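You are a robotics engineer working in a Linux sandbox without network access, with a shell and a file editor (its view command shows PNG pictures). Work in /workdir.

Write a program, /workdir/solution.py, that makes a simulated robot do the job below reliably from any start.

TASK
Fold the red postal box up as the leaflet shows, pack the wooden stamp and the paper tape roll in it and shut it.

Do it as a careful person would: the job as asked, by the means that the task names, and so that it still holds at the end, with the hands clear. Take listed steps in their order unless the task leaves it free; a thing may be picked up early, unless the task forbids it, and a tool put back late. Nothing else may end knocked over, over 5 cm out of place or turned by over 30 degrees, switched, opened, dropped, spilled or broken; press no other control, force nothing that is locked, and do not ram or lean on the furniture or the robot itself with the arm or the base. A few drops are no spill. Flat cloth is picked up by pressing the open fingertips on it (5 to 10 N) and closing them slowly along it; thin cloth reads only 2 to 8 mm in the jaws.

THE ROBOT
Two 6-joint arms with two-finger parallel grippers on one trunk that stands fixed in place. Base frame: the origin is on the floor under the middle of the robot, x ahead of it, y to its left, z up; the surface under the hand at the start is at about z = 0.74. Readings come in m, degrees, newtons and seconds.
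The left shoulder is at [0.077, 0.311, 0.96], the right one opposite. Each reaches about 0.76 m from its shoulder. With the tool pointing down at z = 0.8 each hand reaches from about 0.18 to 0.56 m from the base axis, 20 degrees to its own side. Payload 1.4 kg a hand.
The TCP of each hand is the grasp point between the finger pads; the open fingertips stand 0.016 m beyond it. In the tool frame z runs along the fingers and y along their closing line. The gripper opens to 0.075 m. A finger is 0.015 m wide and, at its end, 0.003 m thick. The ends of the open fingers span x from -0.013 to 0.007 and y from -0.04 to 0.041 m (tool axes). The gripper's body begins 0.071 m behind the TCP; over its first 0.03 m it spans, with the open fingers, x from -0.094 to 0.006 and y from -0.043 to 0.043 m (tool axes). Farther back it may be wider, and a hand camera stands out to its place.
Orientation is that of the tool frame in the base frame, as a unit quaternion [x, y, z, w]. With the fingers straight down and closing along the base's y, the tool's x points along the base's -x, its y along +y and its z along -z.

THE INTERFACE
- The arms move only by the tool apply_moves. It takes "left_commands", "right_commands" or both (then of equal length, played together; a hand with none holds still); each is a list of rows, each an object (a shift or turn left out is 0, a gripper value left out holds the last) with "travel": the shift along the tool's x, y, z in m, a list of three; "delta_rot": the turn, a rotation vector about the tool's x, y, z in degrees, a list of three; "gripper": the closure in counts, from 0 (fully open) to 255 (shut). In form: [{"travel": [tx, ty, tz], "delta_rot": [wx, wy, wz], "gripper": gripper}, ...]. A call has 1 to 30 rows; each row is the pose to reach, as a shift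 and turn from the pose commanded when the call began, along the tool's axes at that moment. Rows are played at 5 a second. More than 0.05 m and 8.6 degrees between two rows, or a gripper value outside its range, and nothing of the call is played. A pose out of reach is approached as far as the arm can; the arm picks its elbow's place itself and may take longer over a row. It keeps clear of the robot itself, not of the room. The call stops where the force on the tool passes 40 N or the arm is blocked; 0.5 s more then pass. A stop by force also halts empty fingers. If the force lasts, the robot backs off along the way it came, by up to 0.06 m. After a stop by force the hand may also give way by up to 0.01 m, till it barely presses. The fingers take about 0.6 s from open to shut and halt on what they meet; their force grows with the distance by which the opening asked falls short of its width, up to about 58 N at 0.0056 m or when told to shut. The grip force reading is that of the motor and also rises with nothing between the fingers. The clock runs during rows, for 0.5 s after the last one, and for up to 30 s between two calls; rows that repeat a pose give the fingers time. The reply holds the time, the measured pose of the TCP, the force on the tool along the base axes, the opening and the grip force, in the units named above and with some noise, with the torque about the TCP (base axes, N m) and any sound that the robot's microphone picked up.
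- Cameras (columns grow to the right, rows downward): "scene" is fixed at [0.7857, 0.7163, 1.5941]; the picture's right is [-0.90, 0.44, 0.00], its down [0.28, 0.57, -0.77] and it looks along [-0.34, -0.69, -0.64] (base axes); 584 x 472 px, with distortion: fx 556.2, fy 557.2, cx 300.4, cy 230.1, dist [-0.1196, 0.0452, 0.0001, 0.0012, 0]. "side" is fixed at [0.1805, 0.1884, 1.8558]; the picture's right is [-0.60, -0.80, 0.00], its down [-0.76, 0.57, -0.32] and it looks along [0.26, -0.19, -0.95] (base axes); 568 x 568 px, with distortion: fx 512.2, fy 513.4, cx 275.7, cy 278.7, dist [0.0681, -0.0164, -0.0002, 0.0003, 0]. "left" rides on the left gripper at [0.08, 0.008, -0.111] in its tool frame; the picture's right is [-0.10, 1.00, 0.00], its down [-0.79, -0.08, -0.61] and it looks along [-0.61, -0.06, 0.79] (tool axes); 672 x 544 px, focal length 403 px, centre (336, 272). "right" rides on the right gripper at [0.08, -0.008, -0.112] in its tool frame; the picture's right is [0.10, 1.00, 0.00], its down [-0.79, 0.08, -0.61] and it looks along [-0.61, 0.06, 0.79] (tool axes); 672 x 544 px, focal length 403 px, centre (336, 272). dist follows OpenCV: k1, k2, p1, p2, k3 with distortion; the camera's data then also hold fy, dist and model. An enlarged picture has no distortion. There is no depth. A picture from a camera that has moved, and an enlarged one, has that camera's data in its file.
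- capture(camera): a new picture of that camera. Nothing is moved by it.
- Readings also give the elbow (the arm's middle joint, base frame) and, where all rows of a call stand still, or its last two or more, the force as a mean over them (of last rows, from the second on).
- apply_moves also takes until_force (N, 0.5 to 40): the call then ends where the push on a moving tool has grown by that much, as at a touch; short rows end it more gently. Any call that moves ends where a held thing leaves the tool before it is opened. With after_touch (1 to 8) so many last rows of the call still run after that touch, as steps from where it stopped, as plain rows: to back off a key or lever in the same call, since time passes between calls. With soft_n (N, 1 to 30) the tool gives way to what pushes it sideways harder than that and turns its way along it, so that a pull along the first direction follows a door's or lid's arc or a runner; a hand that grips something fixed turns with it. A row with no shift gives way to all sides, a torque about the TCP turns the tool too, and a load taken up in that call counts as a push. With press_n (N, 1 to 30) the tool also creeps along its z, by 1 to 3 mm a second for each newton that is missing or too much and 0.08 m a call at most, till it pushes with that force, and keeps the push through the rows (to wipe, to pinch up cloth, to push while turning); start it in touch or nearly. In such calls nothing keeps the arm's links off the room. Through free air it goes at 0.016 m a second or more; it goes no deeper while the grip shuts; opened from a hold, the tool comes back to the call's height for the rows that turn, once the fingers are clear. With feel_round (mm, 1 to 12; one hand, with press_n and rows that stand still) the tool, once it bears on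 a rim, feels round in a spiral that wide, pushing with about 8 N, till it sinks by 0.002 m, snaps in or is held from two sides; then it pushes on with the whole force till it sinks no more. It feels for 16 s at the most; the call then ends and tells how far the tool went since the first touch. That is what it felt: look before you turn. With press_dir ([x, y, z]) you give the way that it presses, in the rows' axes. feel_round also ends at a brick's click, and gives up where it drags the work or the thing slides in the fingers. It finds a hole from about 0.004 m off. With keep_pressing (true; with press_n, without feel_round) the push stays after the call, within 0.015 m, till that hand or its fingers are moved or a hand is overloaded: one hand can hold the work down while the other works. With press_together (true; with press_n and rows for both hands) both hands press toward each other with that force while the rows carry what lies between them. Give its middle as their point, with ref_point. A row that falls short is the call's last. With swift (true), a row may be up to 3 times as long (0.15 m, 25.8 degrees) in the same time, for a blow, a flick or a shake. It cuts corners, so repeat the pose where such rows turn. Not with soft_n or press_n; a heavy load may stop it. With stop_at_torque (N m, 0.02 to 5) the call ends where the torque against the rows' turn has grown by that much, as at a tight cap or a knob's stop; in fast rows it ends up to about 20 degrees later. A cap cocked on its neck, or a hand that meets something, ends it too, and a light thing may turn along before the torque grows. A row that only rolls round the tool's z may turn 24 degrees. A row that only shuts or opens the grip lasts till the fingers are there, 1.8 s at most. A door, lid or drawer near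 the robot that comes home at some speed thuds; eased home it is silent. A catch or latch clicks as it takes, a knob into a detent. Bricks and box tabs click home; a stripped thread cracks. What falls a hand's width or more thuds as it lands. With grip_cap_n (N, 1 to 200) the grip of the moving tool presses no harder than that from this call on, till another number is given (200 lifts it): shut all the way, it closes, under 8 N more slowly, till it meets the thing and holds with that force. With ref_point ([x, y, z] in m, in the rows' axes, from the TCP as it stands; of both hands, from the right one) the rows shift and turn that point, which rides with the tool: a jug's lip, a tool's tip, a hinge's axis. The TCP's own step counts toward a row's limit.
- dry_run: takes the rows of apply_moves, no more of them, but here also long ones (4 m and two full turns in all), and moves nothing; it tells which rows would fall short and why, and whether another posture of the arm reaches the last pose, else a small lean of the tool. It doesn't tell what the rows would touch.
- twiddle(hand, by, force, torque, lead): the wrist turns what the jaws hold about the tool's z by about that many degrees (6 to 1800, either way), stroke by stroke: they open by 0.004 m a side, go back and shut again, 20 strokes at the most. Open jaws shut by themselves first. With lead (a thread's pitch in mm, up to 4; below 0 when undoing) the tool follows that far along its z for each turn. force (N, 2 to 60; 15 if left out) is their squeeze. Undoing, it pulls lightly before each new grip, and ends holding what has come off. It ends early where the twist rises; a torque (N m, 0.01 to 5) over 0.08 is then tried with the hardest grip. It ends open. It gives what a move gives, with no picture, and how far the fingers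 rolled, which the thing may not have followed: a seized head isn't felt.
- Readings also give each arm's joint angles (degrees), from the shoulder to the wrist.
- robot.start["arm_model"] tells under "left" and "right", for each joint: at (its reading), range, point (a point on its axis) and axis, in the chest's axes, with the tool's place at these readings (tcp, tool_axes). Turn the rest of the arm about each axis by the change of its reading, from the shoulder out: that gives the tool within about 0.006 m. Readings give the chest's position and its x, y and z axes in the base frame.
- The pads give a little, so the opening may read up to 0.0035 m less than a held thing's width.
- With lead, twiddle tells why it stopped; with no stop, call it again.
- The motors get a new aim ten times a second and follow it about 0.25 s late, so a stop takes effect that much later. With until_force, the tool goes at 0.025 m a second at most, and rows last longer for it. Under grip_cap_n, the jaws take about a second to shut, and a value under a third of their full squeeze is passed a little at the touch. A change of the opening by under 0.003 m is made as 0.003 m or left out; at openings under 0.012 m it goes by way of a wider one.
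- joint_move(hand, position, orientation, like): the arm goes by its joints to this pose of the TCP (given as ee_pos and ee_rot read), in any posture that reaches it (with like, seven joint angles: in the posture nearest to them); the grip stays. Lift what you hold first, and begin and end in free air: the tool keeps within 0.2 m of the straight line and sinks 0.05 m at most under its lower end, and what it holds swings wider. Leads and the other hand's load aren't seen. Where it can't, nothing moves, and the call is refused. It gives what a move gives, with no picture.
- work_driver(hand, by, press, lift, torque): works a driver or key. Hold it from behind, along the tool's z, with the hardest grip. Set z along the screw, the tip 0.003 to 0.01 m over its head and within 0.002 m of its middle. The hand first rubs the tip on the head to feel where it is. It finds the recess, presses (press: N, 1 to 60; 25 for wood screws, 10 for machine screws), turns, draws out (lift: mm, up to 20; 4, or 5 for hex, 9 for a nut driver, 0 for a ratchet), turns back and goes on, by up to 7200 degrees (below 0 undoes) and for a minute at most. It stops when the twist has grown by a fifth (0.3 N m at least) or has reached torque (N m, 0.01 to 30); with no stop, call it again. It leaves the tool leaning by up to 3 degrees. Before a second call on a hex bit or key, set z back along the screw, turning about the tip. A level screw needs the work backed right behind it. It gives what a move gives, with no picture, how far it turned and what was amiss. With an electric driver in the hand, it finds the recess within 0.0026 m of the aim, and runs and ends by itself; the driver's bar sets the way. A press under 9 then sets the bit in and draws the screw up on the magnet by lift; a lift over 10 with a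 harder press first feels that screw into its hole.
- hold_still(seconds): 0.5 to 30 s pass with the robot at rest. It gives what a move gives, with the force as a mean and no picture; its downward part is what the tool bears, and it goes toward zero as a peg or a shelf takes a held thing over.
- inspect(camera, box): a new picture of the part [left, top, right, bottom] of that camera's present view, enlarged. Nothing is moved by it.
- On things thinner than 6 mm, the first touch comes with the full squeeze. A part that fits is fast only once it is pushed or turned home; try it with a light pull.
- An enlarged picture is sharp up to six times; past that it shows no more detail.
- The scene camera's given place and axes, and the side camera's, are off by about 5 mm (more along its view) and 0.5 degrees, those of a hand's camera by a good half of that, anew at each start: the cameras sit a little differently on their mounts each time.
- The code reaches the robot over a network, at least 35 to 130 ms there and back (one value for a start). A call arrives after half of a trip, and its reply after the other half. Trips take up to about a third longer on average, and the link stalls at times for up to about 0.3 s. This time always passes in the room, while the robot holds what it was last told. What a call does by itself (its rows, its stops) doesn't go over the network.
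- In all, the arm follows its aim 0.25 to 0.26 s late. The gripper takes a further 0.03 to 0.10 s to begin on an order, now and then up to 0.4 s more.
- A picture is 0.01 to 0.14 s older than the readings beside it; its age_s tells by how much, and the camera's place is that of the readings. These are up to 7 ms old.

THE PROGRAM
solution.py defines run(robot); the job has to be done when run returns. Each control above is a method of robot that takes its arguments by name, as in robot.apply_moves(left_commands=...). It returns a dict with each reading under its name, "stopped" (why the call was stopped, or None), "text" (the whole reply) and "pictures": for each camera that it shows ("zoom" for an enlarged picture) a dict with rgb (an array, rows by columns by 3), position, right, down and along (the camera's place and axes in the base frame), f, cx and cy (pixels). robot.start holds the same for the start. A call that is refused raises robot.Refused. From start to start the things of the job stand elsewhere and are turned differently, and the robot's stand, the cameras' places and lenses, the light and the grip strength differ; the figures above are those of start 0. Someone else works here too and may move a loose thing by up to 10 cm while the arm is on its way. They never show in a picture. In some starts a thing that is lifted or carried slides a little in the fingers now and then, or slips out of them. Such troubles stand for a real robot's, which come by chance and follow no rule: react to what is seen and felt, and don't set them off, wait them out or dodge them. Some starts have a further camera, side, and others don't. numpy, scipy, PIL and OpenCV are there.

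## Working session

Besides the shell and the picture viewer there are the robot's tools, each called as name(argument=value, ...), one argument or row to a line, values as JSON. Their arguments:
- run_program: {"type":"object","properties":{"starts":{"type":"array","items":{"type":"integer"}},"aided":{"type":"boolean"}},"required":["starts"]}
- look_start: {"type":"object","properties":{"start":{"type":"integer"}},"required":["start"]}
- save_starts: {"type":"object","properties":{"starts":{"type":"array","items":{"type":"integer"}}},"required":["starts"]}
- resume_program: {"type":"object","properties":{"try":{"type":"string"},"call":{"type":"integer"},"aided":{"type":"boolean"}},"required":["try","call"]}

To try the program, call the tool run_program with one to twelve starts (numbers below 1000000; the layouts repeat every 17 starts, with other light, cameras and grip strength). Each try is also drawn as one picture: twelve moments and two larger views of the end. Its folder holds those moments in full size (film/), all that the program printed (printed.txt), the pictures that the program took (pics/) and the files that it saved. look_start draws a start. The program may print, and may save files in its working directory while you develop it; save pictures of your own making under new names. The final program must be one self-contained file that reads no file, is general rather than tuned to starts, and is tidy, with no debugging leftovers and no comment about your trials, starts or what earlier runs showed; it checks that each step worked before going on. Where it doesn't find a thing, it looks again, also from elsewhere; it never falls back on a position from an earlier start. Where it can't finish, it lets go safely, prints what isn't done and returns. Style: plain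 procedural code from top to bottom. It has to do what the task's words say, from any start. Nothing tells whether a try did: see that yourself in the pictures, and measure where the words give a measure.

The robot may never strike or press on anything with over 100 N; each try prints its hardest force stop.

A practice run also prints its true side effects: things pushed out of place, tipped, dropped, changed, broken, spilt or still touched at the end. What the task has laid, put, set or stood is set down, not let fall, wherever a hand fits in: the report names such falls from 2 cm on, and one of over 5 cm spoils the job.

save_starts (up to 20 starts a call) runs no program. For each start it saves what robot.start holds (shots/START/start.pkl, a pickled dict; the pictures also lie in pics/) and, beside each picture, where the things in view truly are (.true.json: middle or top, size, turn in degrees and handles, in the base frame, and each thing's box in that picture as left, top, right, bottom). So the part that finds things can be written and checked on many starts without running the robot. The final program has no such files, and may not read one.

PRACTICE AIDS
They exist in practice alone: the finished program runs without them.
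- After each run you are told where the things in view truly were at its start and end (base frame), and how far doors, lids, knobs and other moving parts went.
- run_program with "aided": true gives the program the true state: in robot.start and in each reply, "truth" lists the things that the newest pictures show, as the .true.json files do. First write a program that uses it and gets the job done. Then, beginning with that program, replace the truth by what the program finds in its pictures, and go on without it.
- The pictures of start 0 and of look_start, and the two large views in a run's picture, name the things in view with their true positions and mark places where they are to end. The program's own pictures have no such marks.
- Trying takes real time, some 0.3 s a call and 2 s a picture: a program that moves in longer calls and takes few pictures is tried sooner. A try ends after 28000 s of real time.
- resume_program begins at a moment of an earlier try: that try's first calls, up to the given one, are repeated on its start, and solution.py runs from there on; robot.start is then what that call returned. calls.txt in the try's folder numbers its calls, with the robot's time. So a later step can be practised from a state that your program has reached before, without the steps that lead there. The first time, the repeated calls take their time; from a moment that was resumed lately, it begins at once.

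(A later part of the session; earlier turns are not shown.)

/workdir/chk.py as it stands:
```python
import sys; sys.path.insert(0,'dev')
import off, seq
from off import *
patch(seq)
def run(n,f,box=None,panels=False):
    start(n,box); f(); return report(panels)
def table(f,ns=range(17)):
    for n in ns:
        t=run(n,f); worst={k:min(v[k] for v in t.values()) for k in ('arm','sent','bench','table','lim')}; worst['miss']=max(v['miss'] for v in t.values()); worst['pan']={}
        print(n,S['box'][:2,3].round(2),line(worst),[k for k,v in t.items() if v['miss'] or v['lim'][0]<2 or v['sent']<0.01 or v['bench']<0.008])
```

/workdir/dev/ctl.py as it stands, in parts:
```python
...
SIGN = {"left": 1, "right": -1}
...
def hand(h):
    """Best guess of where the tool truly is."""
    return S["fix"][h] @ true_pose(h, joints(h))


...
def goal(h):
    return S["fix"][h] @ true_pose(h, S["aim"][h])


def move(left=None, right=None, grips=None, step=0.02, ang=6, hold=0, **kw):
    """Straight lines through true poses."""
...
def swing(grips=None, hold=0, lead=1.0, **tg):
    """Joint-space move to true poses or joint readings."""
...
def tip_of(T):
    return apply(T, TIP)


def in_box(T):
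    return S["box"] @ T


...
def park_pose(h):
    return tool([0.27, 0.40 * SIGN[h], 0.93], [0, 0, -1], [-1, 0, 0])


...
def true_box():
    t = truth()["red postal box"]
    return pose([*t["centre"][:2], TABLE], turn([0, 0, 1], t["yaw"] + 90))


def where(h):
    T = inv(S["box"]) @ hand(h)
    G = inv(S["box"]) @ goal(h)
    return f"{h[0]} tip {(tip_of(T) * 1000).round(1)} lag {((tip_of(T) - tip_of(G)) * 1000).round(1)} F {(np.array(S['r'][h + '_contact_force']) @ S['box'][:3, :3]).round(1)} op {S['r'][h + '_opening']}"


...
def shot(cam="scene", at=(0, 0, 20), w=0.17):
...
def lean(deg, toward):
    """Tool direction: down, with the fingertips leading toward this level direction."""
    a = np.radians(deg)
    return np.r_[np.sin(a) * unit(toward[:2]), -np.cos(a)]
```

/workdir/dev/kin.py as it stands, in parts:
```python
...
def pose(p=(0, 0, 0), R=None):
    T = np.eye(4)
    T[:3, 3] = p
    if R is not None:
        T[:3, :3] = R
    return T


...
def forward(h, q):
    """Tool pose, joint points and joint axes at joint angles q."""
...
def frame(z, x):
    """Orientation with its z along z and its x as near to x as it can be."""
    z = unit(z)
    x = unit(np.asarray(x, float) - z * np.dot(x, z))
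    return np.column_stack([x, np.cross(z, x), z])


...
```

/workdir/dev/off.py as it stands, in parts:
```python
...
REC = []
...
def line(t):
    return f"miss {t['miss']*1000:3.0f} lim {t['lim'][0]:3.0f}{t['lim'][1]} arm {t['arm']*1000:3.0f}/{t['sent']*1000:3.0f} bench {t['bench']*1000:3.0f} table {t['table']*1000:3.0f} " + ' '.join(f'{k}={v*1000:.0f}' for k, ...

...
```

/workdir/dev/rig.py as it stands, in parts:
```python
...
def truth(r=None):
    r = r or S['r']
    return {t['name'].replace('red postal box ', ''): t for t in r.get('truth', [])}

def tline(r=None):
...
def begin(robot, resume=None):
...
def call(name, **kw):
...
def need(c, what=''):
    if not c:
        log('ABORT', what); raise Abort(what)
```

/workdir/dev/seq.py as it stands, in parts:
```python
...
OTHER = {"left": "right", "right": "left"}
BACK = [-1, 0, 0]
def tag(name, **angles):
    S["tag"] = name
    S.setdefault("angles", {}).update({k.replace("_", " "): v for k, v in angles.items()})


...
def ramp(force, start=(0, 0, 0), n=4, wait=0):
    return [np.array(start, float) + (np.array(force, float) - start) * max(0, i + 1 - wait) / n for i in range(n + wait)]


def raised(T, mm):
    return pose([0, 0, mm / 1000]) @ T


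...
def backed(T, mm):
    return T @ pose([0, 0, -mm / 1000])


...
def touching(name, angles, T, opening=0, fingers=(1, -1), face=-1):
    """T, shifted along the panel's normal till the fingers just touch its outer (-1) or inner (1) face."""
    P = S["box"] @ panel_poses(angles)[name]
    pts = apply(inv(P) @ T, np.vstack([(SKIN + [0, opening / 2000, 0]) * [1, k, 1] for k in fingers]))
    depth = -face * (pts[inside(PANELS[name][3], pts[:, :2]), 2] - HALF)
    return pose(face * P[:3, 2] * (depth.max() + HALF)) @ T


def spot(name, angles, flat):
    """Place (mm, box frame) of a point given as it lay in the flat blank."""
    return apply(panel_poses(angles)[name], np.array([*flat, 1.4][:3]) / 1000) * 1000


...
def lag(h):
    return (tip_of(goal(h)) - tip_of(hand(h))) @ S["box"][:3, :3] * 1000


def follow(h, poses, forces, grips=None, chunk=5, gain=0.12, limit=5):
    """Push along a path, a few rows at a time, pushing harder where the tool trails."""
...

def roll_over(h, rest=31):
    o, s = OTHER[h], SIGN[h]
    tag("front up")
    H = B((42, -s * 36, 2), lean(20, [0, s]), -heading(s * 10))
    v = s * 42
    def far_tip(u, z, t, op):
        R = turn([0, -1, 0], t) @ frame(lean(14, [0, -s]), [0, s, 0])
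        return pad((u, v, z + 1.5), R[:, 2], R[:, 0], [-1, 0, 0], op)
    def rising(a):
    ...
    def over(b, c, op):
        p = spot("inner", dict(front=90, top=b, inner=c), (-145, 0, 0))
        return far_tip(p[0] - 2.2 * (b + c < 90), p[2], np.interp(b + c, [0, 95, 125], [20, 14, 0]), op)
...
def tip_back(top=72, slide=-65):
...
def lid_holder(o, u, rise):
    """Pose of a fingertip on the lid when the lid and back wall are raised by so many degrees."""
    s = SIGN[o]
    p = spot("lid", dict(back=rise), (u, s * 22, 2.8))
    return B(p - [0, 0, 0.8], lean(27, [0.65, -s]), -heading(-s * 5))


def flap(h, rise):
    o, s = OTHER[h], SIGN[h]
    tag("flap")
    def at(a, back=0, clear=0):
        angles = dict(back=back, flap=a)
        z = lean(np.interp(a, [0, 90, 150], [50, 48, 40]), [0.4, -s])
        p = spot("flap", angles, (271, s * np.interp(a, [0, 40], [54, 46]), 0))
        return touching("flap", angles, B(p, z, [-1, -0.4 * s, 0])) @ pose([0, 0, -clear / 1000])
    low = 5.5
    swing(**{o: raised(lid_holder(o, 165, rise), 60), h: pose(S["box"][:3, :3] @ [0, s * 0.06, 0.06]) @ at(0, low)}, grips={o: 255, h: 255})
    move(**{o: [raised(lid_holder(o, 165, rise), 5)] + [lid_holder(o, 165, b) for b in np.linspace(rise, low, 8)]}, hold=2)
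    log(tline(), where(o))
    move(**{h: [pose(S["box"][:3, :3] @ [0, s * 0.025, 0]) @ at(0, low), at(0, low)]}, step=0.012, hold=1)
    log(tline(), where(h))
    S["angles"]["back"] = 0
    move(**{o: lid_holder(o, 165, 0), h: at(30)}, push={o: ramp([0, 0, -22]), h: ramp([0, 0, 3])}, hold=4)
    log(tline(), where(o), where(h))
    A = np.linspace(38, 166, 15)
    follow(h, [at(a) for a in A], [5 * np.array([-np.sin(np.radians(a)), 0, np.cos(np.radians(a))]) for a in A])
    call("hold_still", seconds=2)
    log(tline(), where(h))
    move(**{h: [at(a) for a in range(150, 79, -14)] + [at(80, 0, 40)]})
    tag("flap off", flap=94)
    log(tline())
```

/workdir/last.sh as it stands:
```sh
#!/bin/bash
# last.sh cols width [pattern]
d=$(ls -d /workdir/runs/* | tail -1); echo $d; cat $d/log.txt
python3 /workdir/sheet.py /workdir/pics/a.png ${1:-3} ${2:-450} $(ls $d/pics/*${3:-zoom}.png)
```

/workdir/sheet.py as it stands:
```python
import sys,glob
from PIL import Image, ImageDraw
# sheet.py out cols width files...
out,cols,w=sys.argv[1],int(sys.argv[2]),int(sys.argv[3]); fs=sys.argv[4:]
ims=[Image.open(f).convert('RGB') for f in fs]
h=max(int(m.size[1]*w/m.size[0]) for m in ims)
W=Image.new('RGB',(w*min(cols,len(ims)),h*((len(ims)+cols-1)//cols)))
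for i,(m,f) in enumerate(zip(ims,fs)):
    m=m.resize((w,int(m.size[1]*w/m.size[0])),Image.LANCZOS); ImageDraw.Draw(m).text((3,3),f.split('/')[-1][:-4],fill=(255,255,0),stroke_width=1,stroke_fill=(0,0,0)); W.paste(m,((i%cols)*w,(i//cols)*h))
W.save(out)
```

resume_program(
  try="032_start0",
  call=116,
  aided=true,
)

```text
start 0: the program ran to its end; ended at 305 s after 24 calls; force stops 0; side effects: none; picture: runs/033_start0/film.png
truly, at the start (base frame, m): red postal box middle [0.389, -0.012, 0.741], turned -97.0 degrees; wooden stamp middle [0.374, 0.184, 0.749], turned -5.0 degrees; red postal box inside top [0.391, -0.012, 0.743], turned -97.0 degrees; paper tape roll middle [0.388, -0.258, 0.749], turned 84.0 degrees; red postal box right side middle [0.375, -0.117, 0.741], turned to -0.0 degrees (shut 90.0, open 0.0); red postal box right front ear middle [0.281, -0.104, 0.741], turned to -0.0 degrees (shut 90.0, open 0.0); red postal box right back ear middle [0.467, -0.128, 0.741], turned to 0.0 degrees (shut 90.0, open 0.0); red postal box front wall middle [0.296, 0.0, 0.741], turned to -0.0 degrees (shut 90.0, open 0.0); red postal box wall top middle [0.269, 0.003, 0.741], turned to -0.0 degrees (shut 90.0, open 0.0); red postal box back wall middle [0.481, -0.024, 0.741], turned to -0.0 degrees (shut 90.0, open 0.0); red postal box right lid wing middle [0.559, -0.13, 0.741], turned to 0.0 degrees (shut 90.0, open 0.0); red postal box inner wall middle [0.242, 0.007, 0.741], turned to 0.0 degrees (shut 90.0, open 0.0); red postal box lid middle [0.569, -0.035, 0.741], turned to 0.0 degrees (shut 90.0, open 0.0); red postal box left side middle [0.402, 0.093, 0.741], turned to -0.0 degrees (shut 90.0, open 0.0); red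 postal box left front ear middle [0.308, 0.105, 0.741], turned to -0.0 degrees (shut 90.0, open 0.0); red postal box left back ear middle [0.494, 0.081, 0.741], turned to 0.0 degrees (shut 90.0, open 0.0)
truly, at the end (base frame, m): red postal box middle [0.323, 0.002, 0.741], turned -91.0 degrees; wooden stamp middle [0.374, 0.184, 0.749], turned -5.0 degrees; red postal box inside top [0.325, 0.002, 0.743], turned -91.0 degrees; paper tape roll middle [0.388, -0.258, 0.749], turned 84.0 degrees; red postal box right side middle [0.323, -0.08, 0.766], turned to 89.1 degrees (shut 90.0, open 0.0); red postal box left side middle [0.324, 0.083, 0.766], turned to 89.1 degrees (shut 90.0, open 0.0); red postal box right back ear middle [0.392, -0.054, 0.766], turned to 83.2 degrees (shut 90.0, open 0.0); red postal box left back ear middle [0.392, 0.056, 0.766], turned to 84.7 degrees (shut 90.0, open 0.0); red postal box wall top middle [0.257, 0.002, 0.79], turned to 87.7 degrees (shut 90.0, open 0.0); red postal box right lid wing middle [0.507, -0.095, 0.742], turned to 0.1 degrees (shut 90.0, open 0.0); red postal box left lid wing middle [0.508, 0.095, 0.742], turned to 0.2 degrees (shut 90.0, open 0.0); red postal box inner wall middle [0.261, 0.002, 0.766], turned to 91.4 degrees (shut 90.0, open 0.0); red postal box front wall middle [0.254, 0.002, 0.766], turned to 89.4 degrees (shut 90.0, open 0.0)
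truly, parts that move: red postal box right side turns from 90 (shut) to 0 (open) degrees: -0 at the start, -0 to 89.1 on the way, 89.1 at the end; red postal box right front ear turns from 90 (shut) to 0 (open) degrees: -0 at the start, -0 to 92 on the way, 89.6 at the end; red postal box right back ear turns from 90 (shut) to 0 (open) degrees: 0 at the start, -5.4 to 149.9 on the way, 83.2 at the end; red postal box front wall turns from 90 (shut) to 0 (open) degrees: -0 at the start, -0 to 90.6 on the way, 89.4 at the end; red postal box wall top turns from 90 (shut) to 0 (open) degrees: -0 at the start, -0 to 88 on the way, 87.7 at the end; red postal box back wall turns from 90 (shut) to 0 (open) degrees: -0 at the start, -1.2 to 0.2 on the way, 0 at the end; red postal box right lid wing turns from 90 (shut) to 0 (open) degrees: 0 at the start, 0 to 0.1 on the way, 0.1 at the end; red postal box inner wall turns from 90 (shut) to 0 (open) degrees: 0 at the start, 0 to 108.8 on the way, 91.4 at the end
```

```bash
cd /workdir; ./last.sh 1 600
```

```text
/workdir/runs/033_start0
[119] box=0.400,-0.008,-6,t1 l tip [12.7 81.1 22.1] lag [ 2.7 -1.2  0.3] F [ 1.8 -3.1  0.2] op 0.0021 r tip [ 10.2 -81.2  20.9] lag [ 0.2  1.2 -0.9] F [-2.6 -0.3 -0.7] op 0.0022
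[120] box=0.325,0.000,0,t0 l tip [10.9 78.4 21.3] lag [ 0.9 -3.9 -0.5] F [ 1.7 -2.9  0.3] op 0.0021 r tip [  9.3 -82.7  19.7] lag [-0.7 -0.4 -2. ] F [ 1.9  1.8 -0.6] op 0.0022
[122] box=0.323,0.002,-1,t0
[126] 90 Rbackear=74 r tip [ 80.9 -50.3  27.1] lag [ 4.1 -6.5 -1.4] F [ 4.8 -0.6 -0.4] op 0.0
[127] 160 Rbackear=150 r tip [ 45.4 -59.3  30.1] lag [12.1 -0.2  1.9] F [ 2.7  1.5 -0.5] op 0.0
[130] box=0.324,0.001,0,t0 Rbackear=83
[134] 90 Lbackear=67 l tip [82.8 46.7 26.3] lag [ 6.   3.  -2.1] F [ 3.  -0.1 -1.6] op 0.0
[135] 160 box=0.323,0.001,0,t0 Lbackear=152 l tip [44.  55.1 32.3] lag [10.7 -4.   4.1] F [ 1.9 -3.1 -0.1] op 0.0
[138] box=0.323,0.002,-1,t0 Lbackear=85
```

View /workdir/pics/a.png

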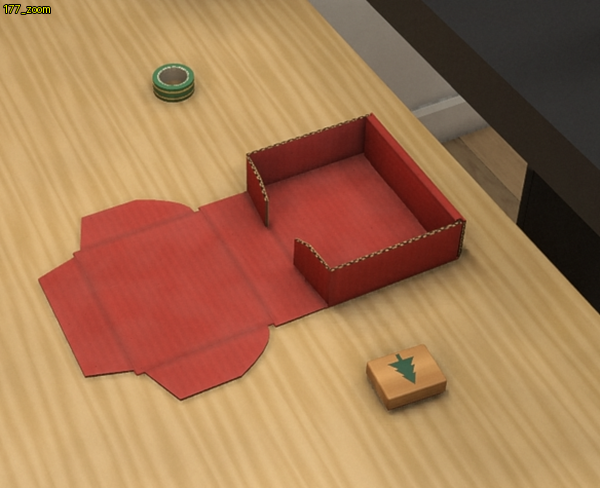

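```bash
cd /workdir; tail -3 runs/033_start0/calls.txt | cut -c1-150
cat > solution.py <<'E'
import sys; sys.path.insert(0,'/workdir/dev')
from seq import *
def run(robot):
    begin(robot,(33,139))
    S['box']=true_box()
    try:
        tip_back()
        S['box']=true_box(); log(tline())
        swing(left=park_pose('left'),right=park_pose('right'))
        shot(w=0.22,at=(60,0,40)); log(tline())
    except Abort: pass
E
```

```text
138 301.6 s apply_moves
139 304.8 s apply_moves
140 304.9 s inspect
```

resume_program(
  try="033_start0",
  call=139,
  aided=true,
)

```text
start 0: the program ran to its end; ended at 328 s after 9 calls; force stops 0; side effects: none; picture: runs/034_start0/film.png
truly, at the start (base frame, m): red postal box middle [0.389, -0.012, 0.741], turned -97.0 degrees; wooden stamp middle [0.374, 0.184, 0.749], turned -5.0 degrees; red postal box inside top [0.391, -0.012, 0.743], turned -97.0 degrees; paper tape roll middle [0.388, -0.258, 0.749], turned 84.0 degrees; red postal box right side middle [0.375, -0.117, 0.741], turned to -0.0 degrees (shut 90.0, open 0.0); red postal box right front ear middle [0.281, -0.104, 0.741], turned to -0.0 degrees (shut 90.0, open 0.0); red postal box right back ear middle [0.467, -0.128, 0.741], turned to 0.0 degrees (shut 90.0, open 0.0); red postal box front wall middle [0.296, 0.0, 0.741], turned to -0.0 degrees (shut 90.0, open 0.0); red postal box wall top middle [0.269, 0.003, 0.741], turned to -0.0 degrees (shut 90.0, open 0.0); red postal box back wall middle [0.481, -0.024, 0.741], turned to -0.0 degrees (shut 90.0, open 0.0); red postal box right lid wing middle [0.559, -0.13, 0.741], turned to 0.0 degrees (shut 90.0, open 0.0); red postal box inner wall middle [0.242, 0.007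, 0.741], turned to 0.0 degrees (shut 90.0, open 0.0); red postal box lid middle [0.569, -0.035, 0.741], turned to 0.0 degrees (shut 90.0, open 0.0); red postal box left side middle [0.402, 0.093, 0.741], turned to -0.0 degrees (shut 90.0, open 0.0); red postal box left front ear middle [0.308, 0.105, 0.741], turned to -0.0 degrees (shut 90.0, open 0.0); red postal box left back ear middle [0.494, 0.081, 0.741], turned to 0.0 degrees (shut 90.0, open 0.0)
truly, at the end (base frame, m): red postal box middle [0.324, 0.007, 0.741], turned -91.0 degrees; wooden stamp middle [0.374, 0.184, 0.749], turned -5.0 degrees; red postal box inside top [0.325, 0.006, 0.743], turned -91.0 degrees; paper tape roll middle [0.388, -0.258, 0.749], turned 84.0 degrees; red postal box left side middle [0.325, 0.088, 0.766], turned to 88.9 degrees (shut 90.0, open 0.0); red postal box right side middle [0.322, -0.075, 0.766], turned to 88.9 degrees (shut 90.0, open 0.0); red postal box left front ear middle [0.259, 0.061, 0.766], turned to 89.6 degrees (shut 90.0, open 0.0); red postal box left lid wing middle [0.496, 0.098, 0.796], turned to 0.2 degrees (shut 90.0, open 0.0); red postal box right lid wing middle [0.492, -0.092, 0.796], turned to 0.3 degrees (shut 90.0, open 0.0); red postal box left back ear middle [0.393, 0.06, 0.766], turned to 84.1 degrees (shut 90.0, open 0.0); red postal box right back ear middle [0.391, -0.05, 0.766], turned to 82.7 degrees (shut 90.0, open 0.0); red postal box wall top middle [0.257, 0.008, 0.79], turned to 87.6 degrees (shut 90.0, open 0.0); red postal box inner wall middle [0.261, 0.008, 0.766], turned to 91.5 degrees (shut 90.0, open 0.0); red postal box front wall middle [0.254, 0.008, 0.766], turned to 89.4 degrees (shut 90.0, open 0.0)
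truly, parts that move: red postal box right side turns from 90 (shut) to 0 (open) degrees: -0 at the start, -0 to 89.1 on the way, 88.9 at the end; red postal box right front ear turns from 90 (shut) to 0 (open) degrees: -0 at the start, -0 to 89.6 on the way, 89.6 at the end; red postal box right back ear turns from 90 (shut) to 0 (open) degrees: 0 at the start, -5.4 to 149.9 on the way, 82.7 at the end; red postal box front wall turns from 90 (shut) to 0 (open) degrees: -0 at the start, -0 to 89.4 on the way, 89.4 at the end; red postal box wall top turns from 90 (shut) to 0 (open) degrees: -0 at the start, -0 to 88 on the way, 87.6 at the end; red postal box back wall turns from 90 (shut) to 0 (open) degrees: -0 at the start, -0.3 to 68.8 on the way, 28.4 at the end; red postal box right lid wing turns from 90 (shut) to 0 (open) degrees: 0 at the start, 0 to 0.3 on the way, 0.3 at the end; red postal box inner wall turns from 90 (shut) to 0 (open) degrees: 0 at the start, 0 to 91.5 on the way, 91.5 at the end
```

```bash
cd /workdir; ./last.sh 1 600
```

```text
/workdir/runs/034_start0
[142] box=0.322,0.006,-1,t0 l tip [41.5 81.2 20.5] lag [-0.5 -1.1 -1.3] F [ 0.4 -2.5  0.2] op 0.0022 r tip [ 41.1 -79.5  21.6] lag [-0.9  2.8 -0.2] F [ 0.8  2.7 -0.7] op 0.0022
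[143] box=0.314,0.004,-1,t69 Lbackear=88 Rbackear=88 backwall=69 l tip [19.4 80.5 29.4] lag [ 4.2 -1.8 -4.1] F [-3.7 -0.2  2.2] op 0.0021 r tip [ 20.8 -82.   32.5] lag [ 5.6  0.3 -1.1] F [-3.1 -0.7  3.3] op 0.0021
[146] box=0.324,0.007,-1,t0 Lbackear=84 Rbackear=83 backwall=28
[146] 
[148] 
```

View /workdir/pics/a.png

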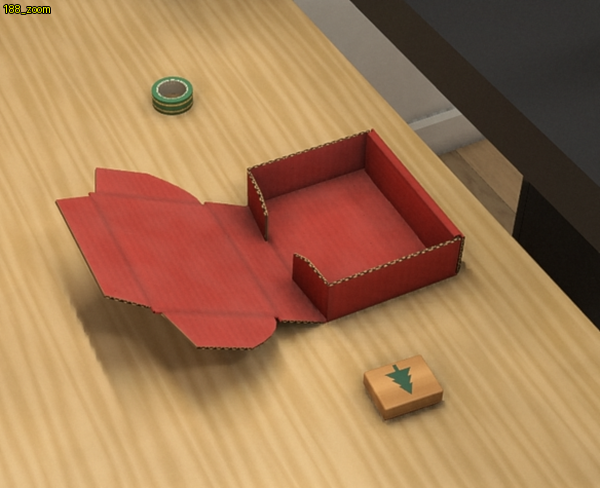

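```bash
cd /workdir; 
cat > solution.py <<'E'
import sys; sys.path.insert(0,'/workdir/dev')
from seq import *
def run(robot):
    begin(robot,(34,148))
    S['box']=true_box()
    try:
        flap('right',28)
        shot(w=0.22,at=(80,0,40))
        T=goal('left')
        move(left=T,push={'left':[0,0,0]},hold=1)
        move(left=[lid_holder('left',165,b) for b in np.linspace(0,45,8)],hold=2); log(tline())
        swing(left=park_pose('left'),right=park_pose('right'))
        shot(w=0.22,at=(80,0,40)); log(tline())
    except Abort: pass
E
```

```text
(no output)
```

resume_program(
  try="034_start0",
  call=148,
  aided=true,
)

```text
start 0: the program ran to its end; ended at 356 s after 14 calls; force stops 0; side effects: none; picture: runs/035_start0/film.png
truly, at the start (base frame, m): red postal box middle [0.389, -0.012, 0.741], turned -97.0 degrees; wooden stamp middle [0.374, 0.184, 0.749], turned -5.0 degrees; red postal box inside top [0.391, -0.012, 0.743], turned -97.0 degrees; paper tape roll middle [0.388, -0.258, 0.749], turned 84.0 degrees; red postal box right side middle [0.375, -0.117, 0.741], turned to -0.0 degrees (shut 90.0, open 0.0); red postal box right front ear middle [0.281, -0.104, 0.741], turned to -0.0 degrees (shut 90.0, open 0.0); red postal box right back ear middle [0.467, -0.128, 0.741], turned to 0.0 degrees (shut 90.0, open 0.0); red postal box front wall middle [0.296, 0.0, 0.741], turned to -0.0 degrees (shut 90.0, open 0.0); red postal box wall top middle [0.269, 0.003, 0.741], turned to -0.0 degrees (shut 90.0, open 0.0); red postal box back wall middle [0.481, -0.024, 0.741], turned to -0.0 degrees (shut 90.0, open 0.0); red postal box right lid wing middle [0.559, -0.13, 0.741], turned to 0.0 degrees (shut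 90.0, open 0.0); red postal box inner wall middle [0.242, 0.007, 0.741], turned to 0.0 degrees (shut 90.0, open 0.0); red postal box lid middle [0.569, -0.035, 0.741], turned to 0.0 degrees (shut 90.0, open 0.0); red postal box left side middle [0.402, 0.093, 0.741], turned to -0.0 degrees (shut 90.0, open 0.0); red postal box left front ear middle [0.308, 0.105, 0.741], turned to -0.0 degrees (shut 90.0, open 0.0); red postal box left back ear middle [0.494, 0.081, 0.741], turned to 0.0 degrees (shut 90.0, open 0.0)
truly, at the end (base frame, m): red postal box middle [0.324, 0.002, 0.741], turned -88.0 degrees; wooden stamp middle [0.374, 0.184, 0.749], turned -5.0 degrees; red postal box inside top [0.326, 0.003, 0.743], turned -88.0 degrees; paper tape roll middle [0.388, -0.258, 0.749], turned 84.0 degrees; red postal box left side middle [0.322, 0.084, 0.766], turned to 89.0 degrees (shut 90.0, open 0.0); red postal box right side middle [0.326, -0.079, 0.766], turned to 89.0 degrees (shut 90.0, open 0.0); red postal box left lid wing middle [0.495, 0.102, 0.791], turned to 0.3 degrees (shut 90.0, open 0.0); red postal box left back ear middle [0.391, 0.059, 0.766], turned to 84.0 degrees (shut 90.0, open 0.0); red postal box right back ear middle [0.395, -0.051, 0.766], turned to 82.6 degrees (shut 90.0, open 0.0); red postal box right lid wing middle [0.5, -0.088, 0.791], turned to 0.3 degrees (shut 90.0, open 0.0); red postal box wall top middle [0.258, 0.001, 0.79], turned to 87.6 degrees (shut 90.0, open 0.0); red postal box inner wall middle [0.262, 0.001, 0.766], turned to 91.5 degrees (shut 90.0, open 0.0); red postal box front wall middle [0.255, 0.001, 0.766], turned to 89.4 degrees (shut 90.0, open 0.0)
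truly, parts that move: red postal box right side turns from 90 (shut) to 0 (open) degrees: -0 at the start, -0 to 89.1 on the way, 89 at the end; red postal box right front ear turns from 90 (shut) to 0 (open) degrees: -0 at the start, -0 to 89.6 on the way, 89.6 at the end; red postal box right back ear turns from 90 (shut) to 0 (open) degrees: 0 at the start, 0 to 87.8 on the way, 82.6 at the end; red postal box front wall turns from 90 (shut) to 0 (open) degrees: -0 at the start, -0 to 89.4 on the way, 89.4 at the end; red postal box wall top turns from 90 (shut) to 0 (open) degrees: -0 at the start, -0 to 87.7 on the way, 87.6 at the end; red postal box back wall turns from 90 (shut) to 0 (open) degrees: -0 at the start, -0.3 to 68.8 on the way, 25.7 at the end; red postal box right lid wing turns from 90 (shut) to 0 (open) degrees: 0 at the start, 0 to 0.3 on the way, 0.3 at the end; red postal box inner wall turns from 90 (shut) to 0 (open) degrees: 0 at the start, 0 to 91.5 on the way, 91.5 at the end
```

```bash
cd /workdir; ./last.sh 2 500
```

```text
/workdir/runs/035_start0
[150] box=0.329,0.007,-1,t21 backwall=27 l tip [163.   21.6  12.1] lag [-1.4 -0.4  0.9] F [-2.2 -0.2  1.4] op 0.0
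[151]  r tip [275.4 -57.4   1.4] lag [ 3.1 -3.4  4.3] F [-7.4 -1.3  2. ] op 0.0
[152] box=0.331,0.002,2,t26 lidflap=5 l tip [155.2  27.8  -4.1] lag [-9.8  5.8 -6.1] F [ 0.2  0.2 21.7] op 0.0 r tip [288.5 -53.7   2.4] lag [ 5.4 -5.6 14.7] F [-3.1 -3.3  1.2] op 0.0
[153] box=0.331,0.003,1,t26 lidflap=1 r tip [248.4 -37.5  14.9] lag [-19.2   8.5  -8.1] F [ 5.2  1.3 -2.4] op 0.0 [ 2.3 -1.   1. ]
[154]  r tip [218.2 -54.1   9.6] lag [-18.7  -8.1 -19.2] F [ 5.9  0.5 -2.3] op 0.0 [ 4.5 -0.1  3.3]
[155]  r tip [238.1 -53.8  11.2] lag [19.6 -7.8 -1.1] F [-0.9 -0.5  0.6] op 0.0 [2.2 0.9 3.4]
[156]  r tip [237.7 -53.8  10.6] lag [19.3 -7.8 -1.6] F [-0.5 -0.3  1.5] op 0.0
[157] 
[160] box=0.324,0.002,2,t0
[162] 
```

View /workdir/pics/a.png

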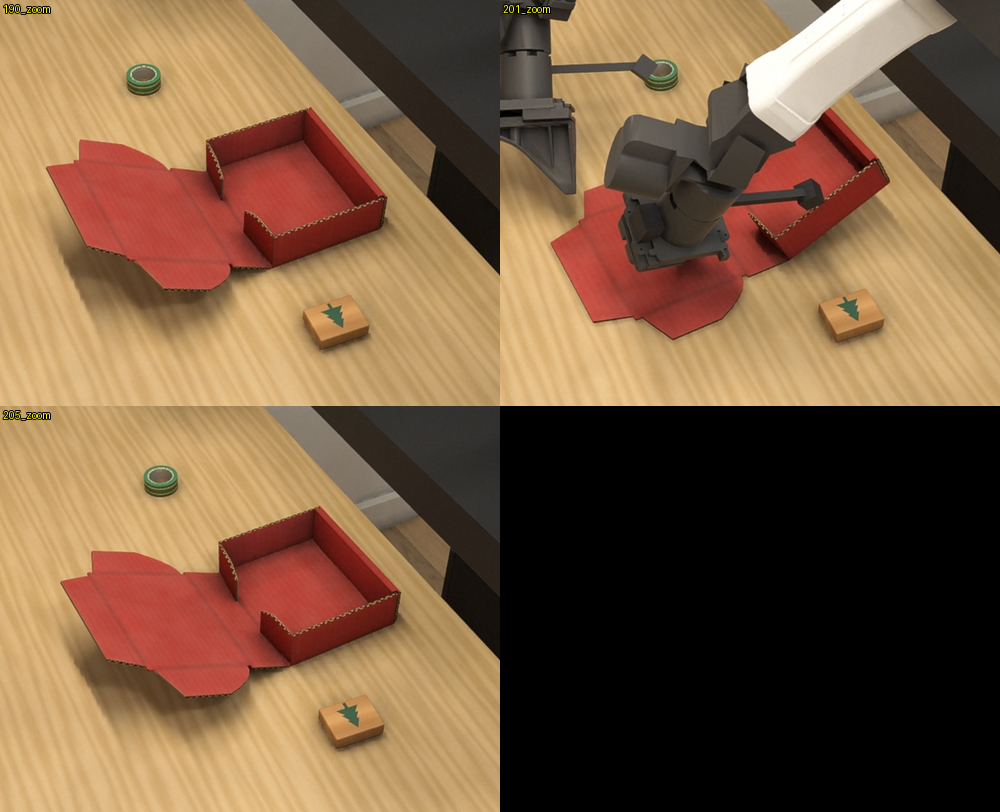

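```bash
cd /workdir; python3 - <<'E'
s=open('dev/seq.py').read()
a=s.index('def flap(h, rise):')
new='''def lid_panel(h, name, rise, top):
    """Fold the flap or a wing: the other hand presses the lid down over this hand's finger, which then swings the panel over."""
    o, s = OTHER[h], SIGN[h]
    tag(name)
    is_flap = name == "flap"
    edge = (274, s * 62.7, 0) if is_flap else (192, s * 116, 0)
    hold_at = 165 if is_flap else 185
    def at(a, back=0, out=0):
        angles = {"back": back, name: a}
        if is_flap:
            R = frame(lean(np.interp(a, [0, 90, 150], [52, 50, 40]), [0.35, -s]), BACK)
        else:
            R = frame(lean(np.interp(a, [20, 60, 100, 140], [48, 32, 25, 27]), [0, -s]), BACK)
        deep = np.interp(a, [25, 60, 130, 160], [13, 22, 20, 14] if is_flap else [13, 18, 10, 8])
        upper = np.sign(R[2, 1]) * (2.2 + deep / 6)
        c = spot(name, angles, edge) - R @ [6.5 * is_flap, upper, 16 - deep]
        T = in_box(pose(c / 1000, R))
        if a > 100:
            T = touching(name, angles, T)
        return pose(S["box"][:3, :3] @ [0, s * out / 1000, 0]) @ T
    def force(a):
        c = np.radians(a)
        return 6.5 * np.array([-np.sin(c), 0, np.cos(c)]) if is_flap else 4.5 * np.array([0, -s * np.sin(c), np.cos(c)])
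    first = 24 if is_flap else 19
    low = 7 if is_flap else 11
    wedge = pose(S["box"][:3, :3] @ (spot(name, {}, edge) - spot(name, {name: first}, edge)) * [1, 1, 0] / 1000) @ at(first)
    aside = pose(S["box"][:3, :3] @ [0, s * 0.03, 0.004]) @ wedge
    swing(**{o: raised(lid_holder(o, hold_at, rise), 45), h: pose(S["box"][:3, :3] @ [0, s * 0.03, 0.06]) @ aside}, grips={o: 255, h: 255})
    move(**{o: [raised(lid_holder(o, hold_at, rise), 5)] + [lid_holder(o, hold_at, b) for b in np.linspace(rise, low, 5)], h: [aside] * 6}, hold=1)
    move(**{h: wedge}, step=0.01, hold=2)
    log(tline(), where(o), where(h))
    S["angles"]["back"] = 0
    tag(name + " fold")
    move(**{o: lid_holder(o, hold_at, 0), h: wedge}, step=0.008, hold=1)
    move(**{o: lid_holder(o, hold_at, 0), h: at(first + 5)}, push={o: ramp([0, 0, -20]), h: ramp(force(first) + [0, -s * 2, 0])}, hold=4)
    log(tline(), where(o), where(h))
    A = np.linspace(first + 12, top, 15)
    follow(h, [at(a) for a in A], [force(a) for a in A])
    call("hold_still", seconds=8)
    log(tline(), where(h))
    move(**{h: [at(a) for a in range(top - 10, 79, -14)] + [backed(at(78), 50)]})
    tag(name + " off", **{name: 90})
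    move(**{o: goal(o)}, push={o: [0, 0, 0]}, hold=1)
    move(**{o: [lid_holder(o, hold_at, b) for b in np.linspace(0, rise + 8, 6)] + [raised(lid_holder(o, hold_at, rise + 8), 50)]})
    log(tline())
'''
open('dev/seq.py','w').write(s[:a]+new)
E
cat > e8.py <<'E'
from chk import *
def f():
    S['angles']={'left side':89,'right side':89,'left front ear':89,'right front ear':89,'front':90,'top':90,'inner':90,'left back ear':85,'right back ear':85}
    seq.lid_panel('right','flap',26,160); seq.lid_panel('right','right wing',26,150); seq.lid_panel('left','left wing',26,150)
for X in (.35,.32):
    print(X)
    for k,t in run(0,f,box=(X,0,0),panels=X<.33).items(): print(k,t['rows'],line(t))
for r in REC:
    if r['last'] and 'fold' in r['tag']: 
        h='left' if 'left' in r['tag'] else 'right'
        print(r['tag'],(tip_of(inv(S['box'])@forward(h,r['q'][h])[0])*1000).round())
E
python3 e8.py
```

```text
0.35
flap 38 miss   4 lim -12r3 arm 115/115 bench  66 table  17 
flap fold 38 miss   4 lim  -4r3 arm  88/ 93 bench  65 table  17 
flap off 14 miss   0 lim  36r3 arm 120/120 bench 101 table  54 
right wing 28 miss   0 lim  17r3 arm 130/130 bench  86 table  21 
right wing fold 40 miss  77 lim -13r3 arm  62/ 81 bench  71 table  21 
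right wing off 14 miss   0 lim -12r3 arm 122/122 bench  77 table  54 
left wing 30 miss   0 lim   1r3 arm 130/130 bench  86 table  21 
left wing fold 40 miss  93 lim -13l3 arm  63/ 82 bench  71 table  21 
left wing off 14 miss   0 lim -12l3 arm 121/121 bench  77 table  54 
0.32
flap 30 miss   0 lim  23r4 arm 115/115 bench  91 table  17 r:flap=-1
flap fold 38 miss   0 lim  33r3 arm  87/ 95 bench  91 table  17 l:lid=-1 r:flap=-1
flap off 12 miss   0 lim  45r5 arm 120/120 bench 113 table  54 l:lid=-1
right wing 28 miss   0 lim  29r4 arm 130/130 bench 101 table  21 r:right wing=-1
right wing fold 40 miss   0 lim  29r4 arm  60/ 79 bench  99 table  21 l:lid=-1 r:right wing=-1
right wing off 14 miss   0 lim  29r4 arm 122/122 bench 113 table  54 l:lid=-1
left wing 22 miss   0 lim  29l4 arm 130/130 bench 101 table  21 l:left wing=-1
left wing fold 36 miss   0 lim  29l4 arm  61/ 81 bench  99 table  21 l:left wing=-1 r:lid=-1
left wing off 12 miss   0 lim  29l4 arm 121/121 bench 113 table  54 r:lid=-1
flap fold [284. -57.   2.]
flap fold [281. -57.   4.]
flap fold [267. -52.  12.]
flap fold [247. -54.  14.]
flap fold [230. -59.  13.]
flap fold [250. -88.  46.]
right wing fold [ 192. -109.    1.]
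right wing fold [ 192. -107.    4.]
right wing fold [192. -90.  19.]
right wing fold [192. -72.  28.]
right wing fold [192. -47.  20.]
right wing fold [ 192. -107.   67.]
left wing fold [192. 109.   1.]
left wing fold [192. 107.   4.]
left wing fold [192.  90.  19.]
left wing fold [192.  72.  28.]
left wing fold [192.  47.  20.]
left wing fold [192. 107.  67.]
```

```bash
cd /workdir; python3 - <<'E'
s=open('dev/seq.py').read()
s=s.replace('''    edge = (274, s * 62.7, 0) if is_flap else (192, s * 116, 0)
''','''    def edge(a):
        return (np.interp(a, [40, 90], [274, 281]), s * np.interp(a, [40, 90, 130], [62.7, 60.6, 55]), 0) if is_flap else (192, s * 116, 0)
''')
s=s.replace("[13, 22, 20, 14] if is_flap else [13, 18, 10, 8]","[13, 18, 10, 10] if is_flap else [13, 18, 10, 8]")
s=s.replace("c = spot(name, angles, edge) - R @ [6.5 * is_flap, upper, 16 - deep]","c = spot(name, angles, edge(a)) - R @ [6.5, upper, 16 - deep]")
s=s.replace("[48, 32, 25, 27]), [0, -s]), BACK)","[48, 34, 27, 29]), [0.3, -s]), BACK)")
s=s.replace("(spot(name, {}, edge) - spot(name, {name: first}, edge))","(spot(name, {}, edge(0)) - spot(name, {name: first}, edge(0)))")
s=s.replace("else (192, s * 116, 0)","else (185, s * 116, 0)")
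open('dev/seq.py','w').write(s)
E
python3 e8.py | grep -v off
cat > solution.py <<'E'
import sys; sys.path.insert(0,'/workdir/dev')
from seq import *
def run(robot):
    begin(robot,(34,148))
    S['box']=true_box()
    try:
        for h,n,top in (('right','flap',162),('right','right wing',150),('left','left wing',150)):
            lid_panel(h,n,26,top)
            swing(left=park_pose('left'),right=park_pose('right'))
            shot(w=0.22,at=(80,0,40)); log(tline())
            need(ang('lid flap' if n=='flap' else n.replace(' ',' lid '))>50 and truth()['red postal box']['tilt']<3)
            S['box']=true_box()
    except Abort: pass
E
```

```text
0.35
flap 38 miss   4 lim -12r3 arm 115/115 bench  66 table  17 
flap fold 38 miss   4 lim  -2r3 arm  82/ 94 bench  66 table  17 
right wing 24 miss   0 lim  42r5 arm 131/131 bench 111 table  22 
right wing fold 40 miss   0 lim  36r3 arm  62/ 84 bench 100 table  22 
left wing 26 miss   0 lim  42l5 arm 131/131 bench 111 table  22 
left wing fold 40 miss   0 lim  36l3 arm  61/ 86 bench 100 table  22 
0.32
flap 30 miss   0 lim  23r4 arm 115/115 bench  91 table  17 r:flap=-1
flap fold 38 miss   0 lim  33r3 arm  82/ 96 bench  91 table  17 l:lid=-1 r:flap=-1
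right wing 20 miss   0 lim  42r5 arm 131/131 bench 118 table  22 r:right wing=-1
right wing fold 36 miss   0 lim  42r5 arm  62/ 84 bench 109 table  22 l:lid=-1 r:right wing=-1
left wing 22 miss   0 lim  42l5 arm 131/131 bench 118 table  22 l:left wing=-1
left wing fold 36 miss   0 lim  42l5 arm  61/ 85 bench 109 table  22 l:left wing=-1 r:lid=-1
flap fold [284. -57.   2.]
flap fold [281. -57.   4.]
flap fold [267. -54.  20.]
flap fold [241. -53.  27.]
flap fold [221. -53.  16.]
flap fold [250. -90.  55.]
right wing fold [ 194. -111.    2.]
right wing fold [ 194. -108.    5.]
right wing fold [194. -90.  20.]
right wing fold [193. -72.  29.]
right wing fold [193. -47.  21.]
right wing fold [ 186. -108.   67.]
left wing fold [194. 111.   2.]
left wing fold [194. 108.   5.]
left wing fold [194.  90.  20.]
left wing fold [193.  72.  29.]
left wing fold [193.  47.  21.]
left wing fold [186. 108.  67.]
```

resume_program(
  try="034_start0",
  call=148,
  aided=true,
)

```text
start 0: the program ran to its end; ended at 361 s after 14 calls; force stops 0; side effects: none; picture: runs/036_start0/film.png
truly, at the start (base frame, m): red postal box middle [0.389, -0.012, 0.741], turned -97.0 degrees; wooden stamp middle [0.374, 0.184, 0.749], turned -5.0 degrees; red postal box inside top [0.391, -0.012, 0.743], turned -97.0 degrees; paper tape roll middle [0.388, -0.258, 0.749], turned 84.0 degrees; red postal box right side middle [0.375, -0.117, 0.741], turned to -0.0 degrees (shut 90.0, open 0.0); red postal box right front ear middle [0.281, -0.104, 0.741], turned to -0.0 degrees (shut 90.0, open 0.0); red postal box right back ear middle [0.467, -0.128, 0.741], turned to 0.0 degrees (shut 90.0, open 0.0); red postal box front wall middle [0.296, 0.0, 0.741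], turned to -0.0 degrees (shut 90.0, open 0.0); red postal box wall top middle [0.269, 0.003, 0.741], turned to -0.0 degrees (shut 90.0, open 0.0); red postal box back wall middle [0.481, -0.024, 0.741], turned to -0.0 degrees (shut 90.0, open 0.0); red postal box right lid wing middle [0.559, -0.13, 0.741], turned to 0.0 degrees (shut 90.0, open 0.0); red postal box inner wall middle [0.242, 0.007, 0.741], turned to 0.0 degrees (shut 90.0, open 0.0); red postal box lid middle [0.569, -0.035, 0.741], turned to 0.0 degrees (shut 90.0, open 0.0); red postal box left side middle [0.402, 0.093, 0.741], turned to -0.0 degrees (shut 90.0, open 0.0); red postal box left front ear middle [0.308, 0.105, 0.741], turned to -0.0 degrees (shut 90.0, open 0.0); red postal box left back ear middle [0.494, 0.081, 0.741], turned to 0.0 degrees (shut 90.0, open 0.0)
truly, at the end (base frame, m): red postal box middle [0.323, 0.008, 0.741], turned -92.0 degrees; wooden stamp middle [0.374, 0.184, 0.749], turned -5.0 degrees; red postal box inside top [0.325, 0.008, 0.743], turned -92.0 degrees; paper tape roll middle [0.388, -0.258, 0.749], turned 84.0 degrees; red postal box left side middle [0.326, 0.09, 0.766], turned to 89.1 degrees (shut 90.0, open 0.0); red postal box right side middle [0.321, -0.074, 0.766], turned to 89.1 degrees (shut 90.0, open 0.0); red postal box left back ear middle [0.393, 0.061, 0.766], turned to 84.0 degrees (shut 90.0, open 0.0); red postal box right lid wing middle [0.493, -0.093, 0.792], turned to 0.3 degrees (shut 90.0, open 0.0); red postal box left lid wing middle [0.499, 0.097, 0.792], turned to 0.3 degrees (shut 90.0, open 0.0); red postal box right back ear middle [0.391, -0.05, 0.766], turned to 82.6 degrees (shut 90.0, open 0.0); red postal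 box wall top middle [0.257, 0.01, 0.79], turned to 87.6 degrees (shut 90.0, open 0.0); red postal box inner wall middle [0.261, 0.01, 0.766], turned to 91.5 degrees (shut 90.0, open 0.0); red postal box front wall middle [0.254, 0.01, 0.766], turned to 89.4 degrees (shut 90.0, open 0.0)
truly, parts that move: red postal box right side turns from 90 (shut) to 0 (open) degrees: -0 at the start, -0 to 89.1 on the way, 89.1 at the end; red postal box right front ear turns from 90 (shut) to 0 (open) degrees: -0 at the start, -0 to -0 on the way, -0 at the end; red postal box right back ear turns from 90 (shut) to 0 (open) degrees: 0 at the start, 0 to 82.7 on the way, 82.6 at the end; red postal box front wall turns from 90 (shut) to 0 (open) degrees: -0 at the start, -0 to 89.4 on the way, 89.4 at the end; red postal box wall top turns from 90 (shut) to 0 (open) degrees: -0 at the start, -0 to 87.6 on the way, 87.6 at the end; red postal box back wall turns from 90 (shut) to 0 (open) degrees: -0 at the start, -0 to 28.4 on the way, 26.1 at the end; red postal box right lid wing turns from 90 (shut) to 0 (open) degrees: 0 at the start, 0 to 0.3 on the way, 0.3 at the end; red postal box inner wall turns from 90 (shut) to 0 (open) degrees: 0 at the start, 0 to 91.5 on the way, 91.5 at the end
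```

```bash
cd /workdir; ./last.sh 2 500
```

```text
/workdir/runs/036_start0
[151] box=0.328,0.006,-1,t20 backwall=26 l tip [163.3  21.8  13.9] lag [-0.9 -0.2  0.2] F [-2.3  1.2  1.2] op 0.0 r tip [284.1 -60.2   3.4] lag [ 0.5 -3.   1.3] F [-3.8 -1.5  1.8] op 0.0
[153] box=0.331,0.006,-1,t26 lidflap=14 l tip [157.6  25.5  -3.8] lag [-7.4  3.5 -5.7] F [ 1.1 -1.3 19.9] op 0.0 r tip [283.5 -58.    6.7] lag [ 2.8 -1.2  2.7] F [ 0.8 -2.5 -5.3] op 0.0
[154] box=0.331,0.007,-2,t26 lidflap=12 r tip [261.3 -68.1   4.6] lag [ -5.1 -14.4 -16.1] F [ 8.3 -1.3 -3.4] op 0.0 [0.6 1.7 1.9]
[155] lidflap=6 r tip [196.4 -43.6   9. ] lag [-43.7   9.5 -17.9] F [ 4.   0.5 -1.7] op 0.0 [5.  0.6 4.1]
[156]  r tip [232.8 -58.8  10.2] lag [12.3 -5.9 -4.8] F [-0.2 -0.1 -0.2] op 0.0 [3.5 1.3 4.7]
[157]  r tip [232.7 -58.5  11.1] lag [12.2 -5.7 -3.9] F [2.8 1.1 0. ] op 0.0
[160] box=0.323,0.008,-2,t0
[162] 
[162] ABORT 
```

```bash
cd /workdir; python3 - <<'E'
s=open('dev/seq.py').read()
s=s.replace('''def roll_over(h, rest=31):''','''def steer(h, at, tangent, a, top, force, lead=16, most=13):
    """Push a panel round its crease, aiming only a little ahead of where the finger has got to."""
    grid = np.arange(a - 10, top + 8, 1.5)
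    tips = np.array([tip_of(at(g)) for g in grid])
    extra = np.zeros(3)
    for _ in range(int((top - a) / lead * 2) + 3):
        aim = min(a + lead, top)
        move(**{h: [at((a + aim) / 2), at(aim)]}, push={h: force * tangent((a + aim) / 2) + extra}, step=0.05, ang=12)
        a = aim if S.get("offline") else grid[np.argmin(np.linalg.norm(tips - tip_of(hand(h)), axis=1))]
        behind, t = lag(h), tangent(a)
        force = np.clip(force + 0.25 * behind @ t, 1, most)
        extra = np.clip(extra + 0.12 * (behind - t * (behind @ t)), -4, 4)
        log(a, tline(), where(h), force, extra.round(1))
        if a > top - 4:
            break
    return a


def roll_over(h, rest=31):''')
s=s.replace("np.interp(a, [25, 60, 130, 160], [13, 18, 10, 10] if is_flap else [13, 18, 10, 8])","np.interp(a, [30, 70, 120, 160], [25, 22, 11, 10] if is_flap else [25, 20, 11, 8])")
a=s.index("    def force(a):\n        c = np.radians(a)\n        return 6.5"); b=s.index('    call("hold_still", seconds=8)')
s=s[:a]+'''    def tangent(a):
        c = np.radians(a)
        return np.array([-np.sin(c), 0, np.cos(c)]) if is_flap else np.array([0, -s * np.sin(c), np.cos(c)])
    first, low = (38, 8) if is_flap else (29, 14)
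    wedge = at(first)
    aside = pose(S["box"][:3, :3] @ [0, s * 0.035, 0.004]) @ wedge
    swing(**{o: raised(lid_holder(o, hold_at, rise), 45), h: pose(S["box"][:3, :3] @ [0, s * 0.03, 0.06]) @ aside}, grips={o: 255, h: 255})
    move(**{o: [raised(lid_holder(o, hold_at, rise), 5)] + [lid_holder(o, hold_at, b) for b in np.linspace(rise, low, 5)], h: [aside] * 6}, hold=1)
    move(**{h: wedge}, step=0.01, hold=2)
    log(tline(), where(o), where(h))
    S["angles"]["back"] = 0
    tag(name + " fold")
    move(**{o: lid_holder(o, hold_at, 0), h: wedge}, step=0.008, hold=1, push={o: [0, 0, -3], h: [0, -s * 3, 0]})
    move(**{o: lid_holder(o, hold_at, 0), h: wedge}, push={o: ramp([0, 0, -20]), h: ramp(4 * tangent(first) + [0, -s * 3, 0], [0, -s * 3, 0])}, hold=4)
    log(tline(), where(o), where(h))
    steer(h, at, tangent, first, top, 7 if is_flap else 5)
'''+s[b:]
open('dev/seq.py','w').write(s)
E
python3 e8.py | grep -v off | sed -n '8,17p;25,28p'
```

```text
0.32
flap 30 miss   0 lim  23r4 arm 109/109 bench  91 table  15 r:flap=-1
flap fold 36 miss   0 lim  34r3 arm  82/ 92 bench  91 table  15 l:lid=-1 r:flap=-1
right wing 24 miss   0 lim  45r5 arm 124/124 bench 117 table  23 r:right wing=-1
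right wing fold 54 miss   0 lim  43r5 arm  62/ 82 bench 109 table  23 l:lid=-1 r:right wing=-1
left wing 26 miss   0 lim  46l5 arm 123/123 bench 117 table  23 l:left wing=-1
left wing fold 54 miss   0 lim  43l5 arm  61/ 83 bench 109 table  23 l:left wing=-1 r:lid=-1
flap fold [281. -50.  -0.]
flap fold [281. -50.  -0.]
flap fold [276. -50.   8.]
flap fold [251. -88.  52.]
right wing fold [ 196. -100.   -2.]
right wing fold [ 196. -100.   -2.]
right wing fold [196. -97.   7.]
```

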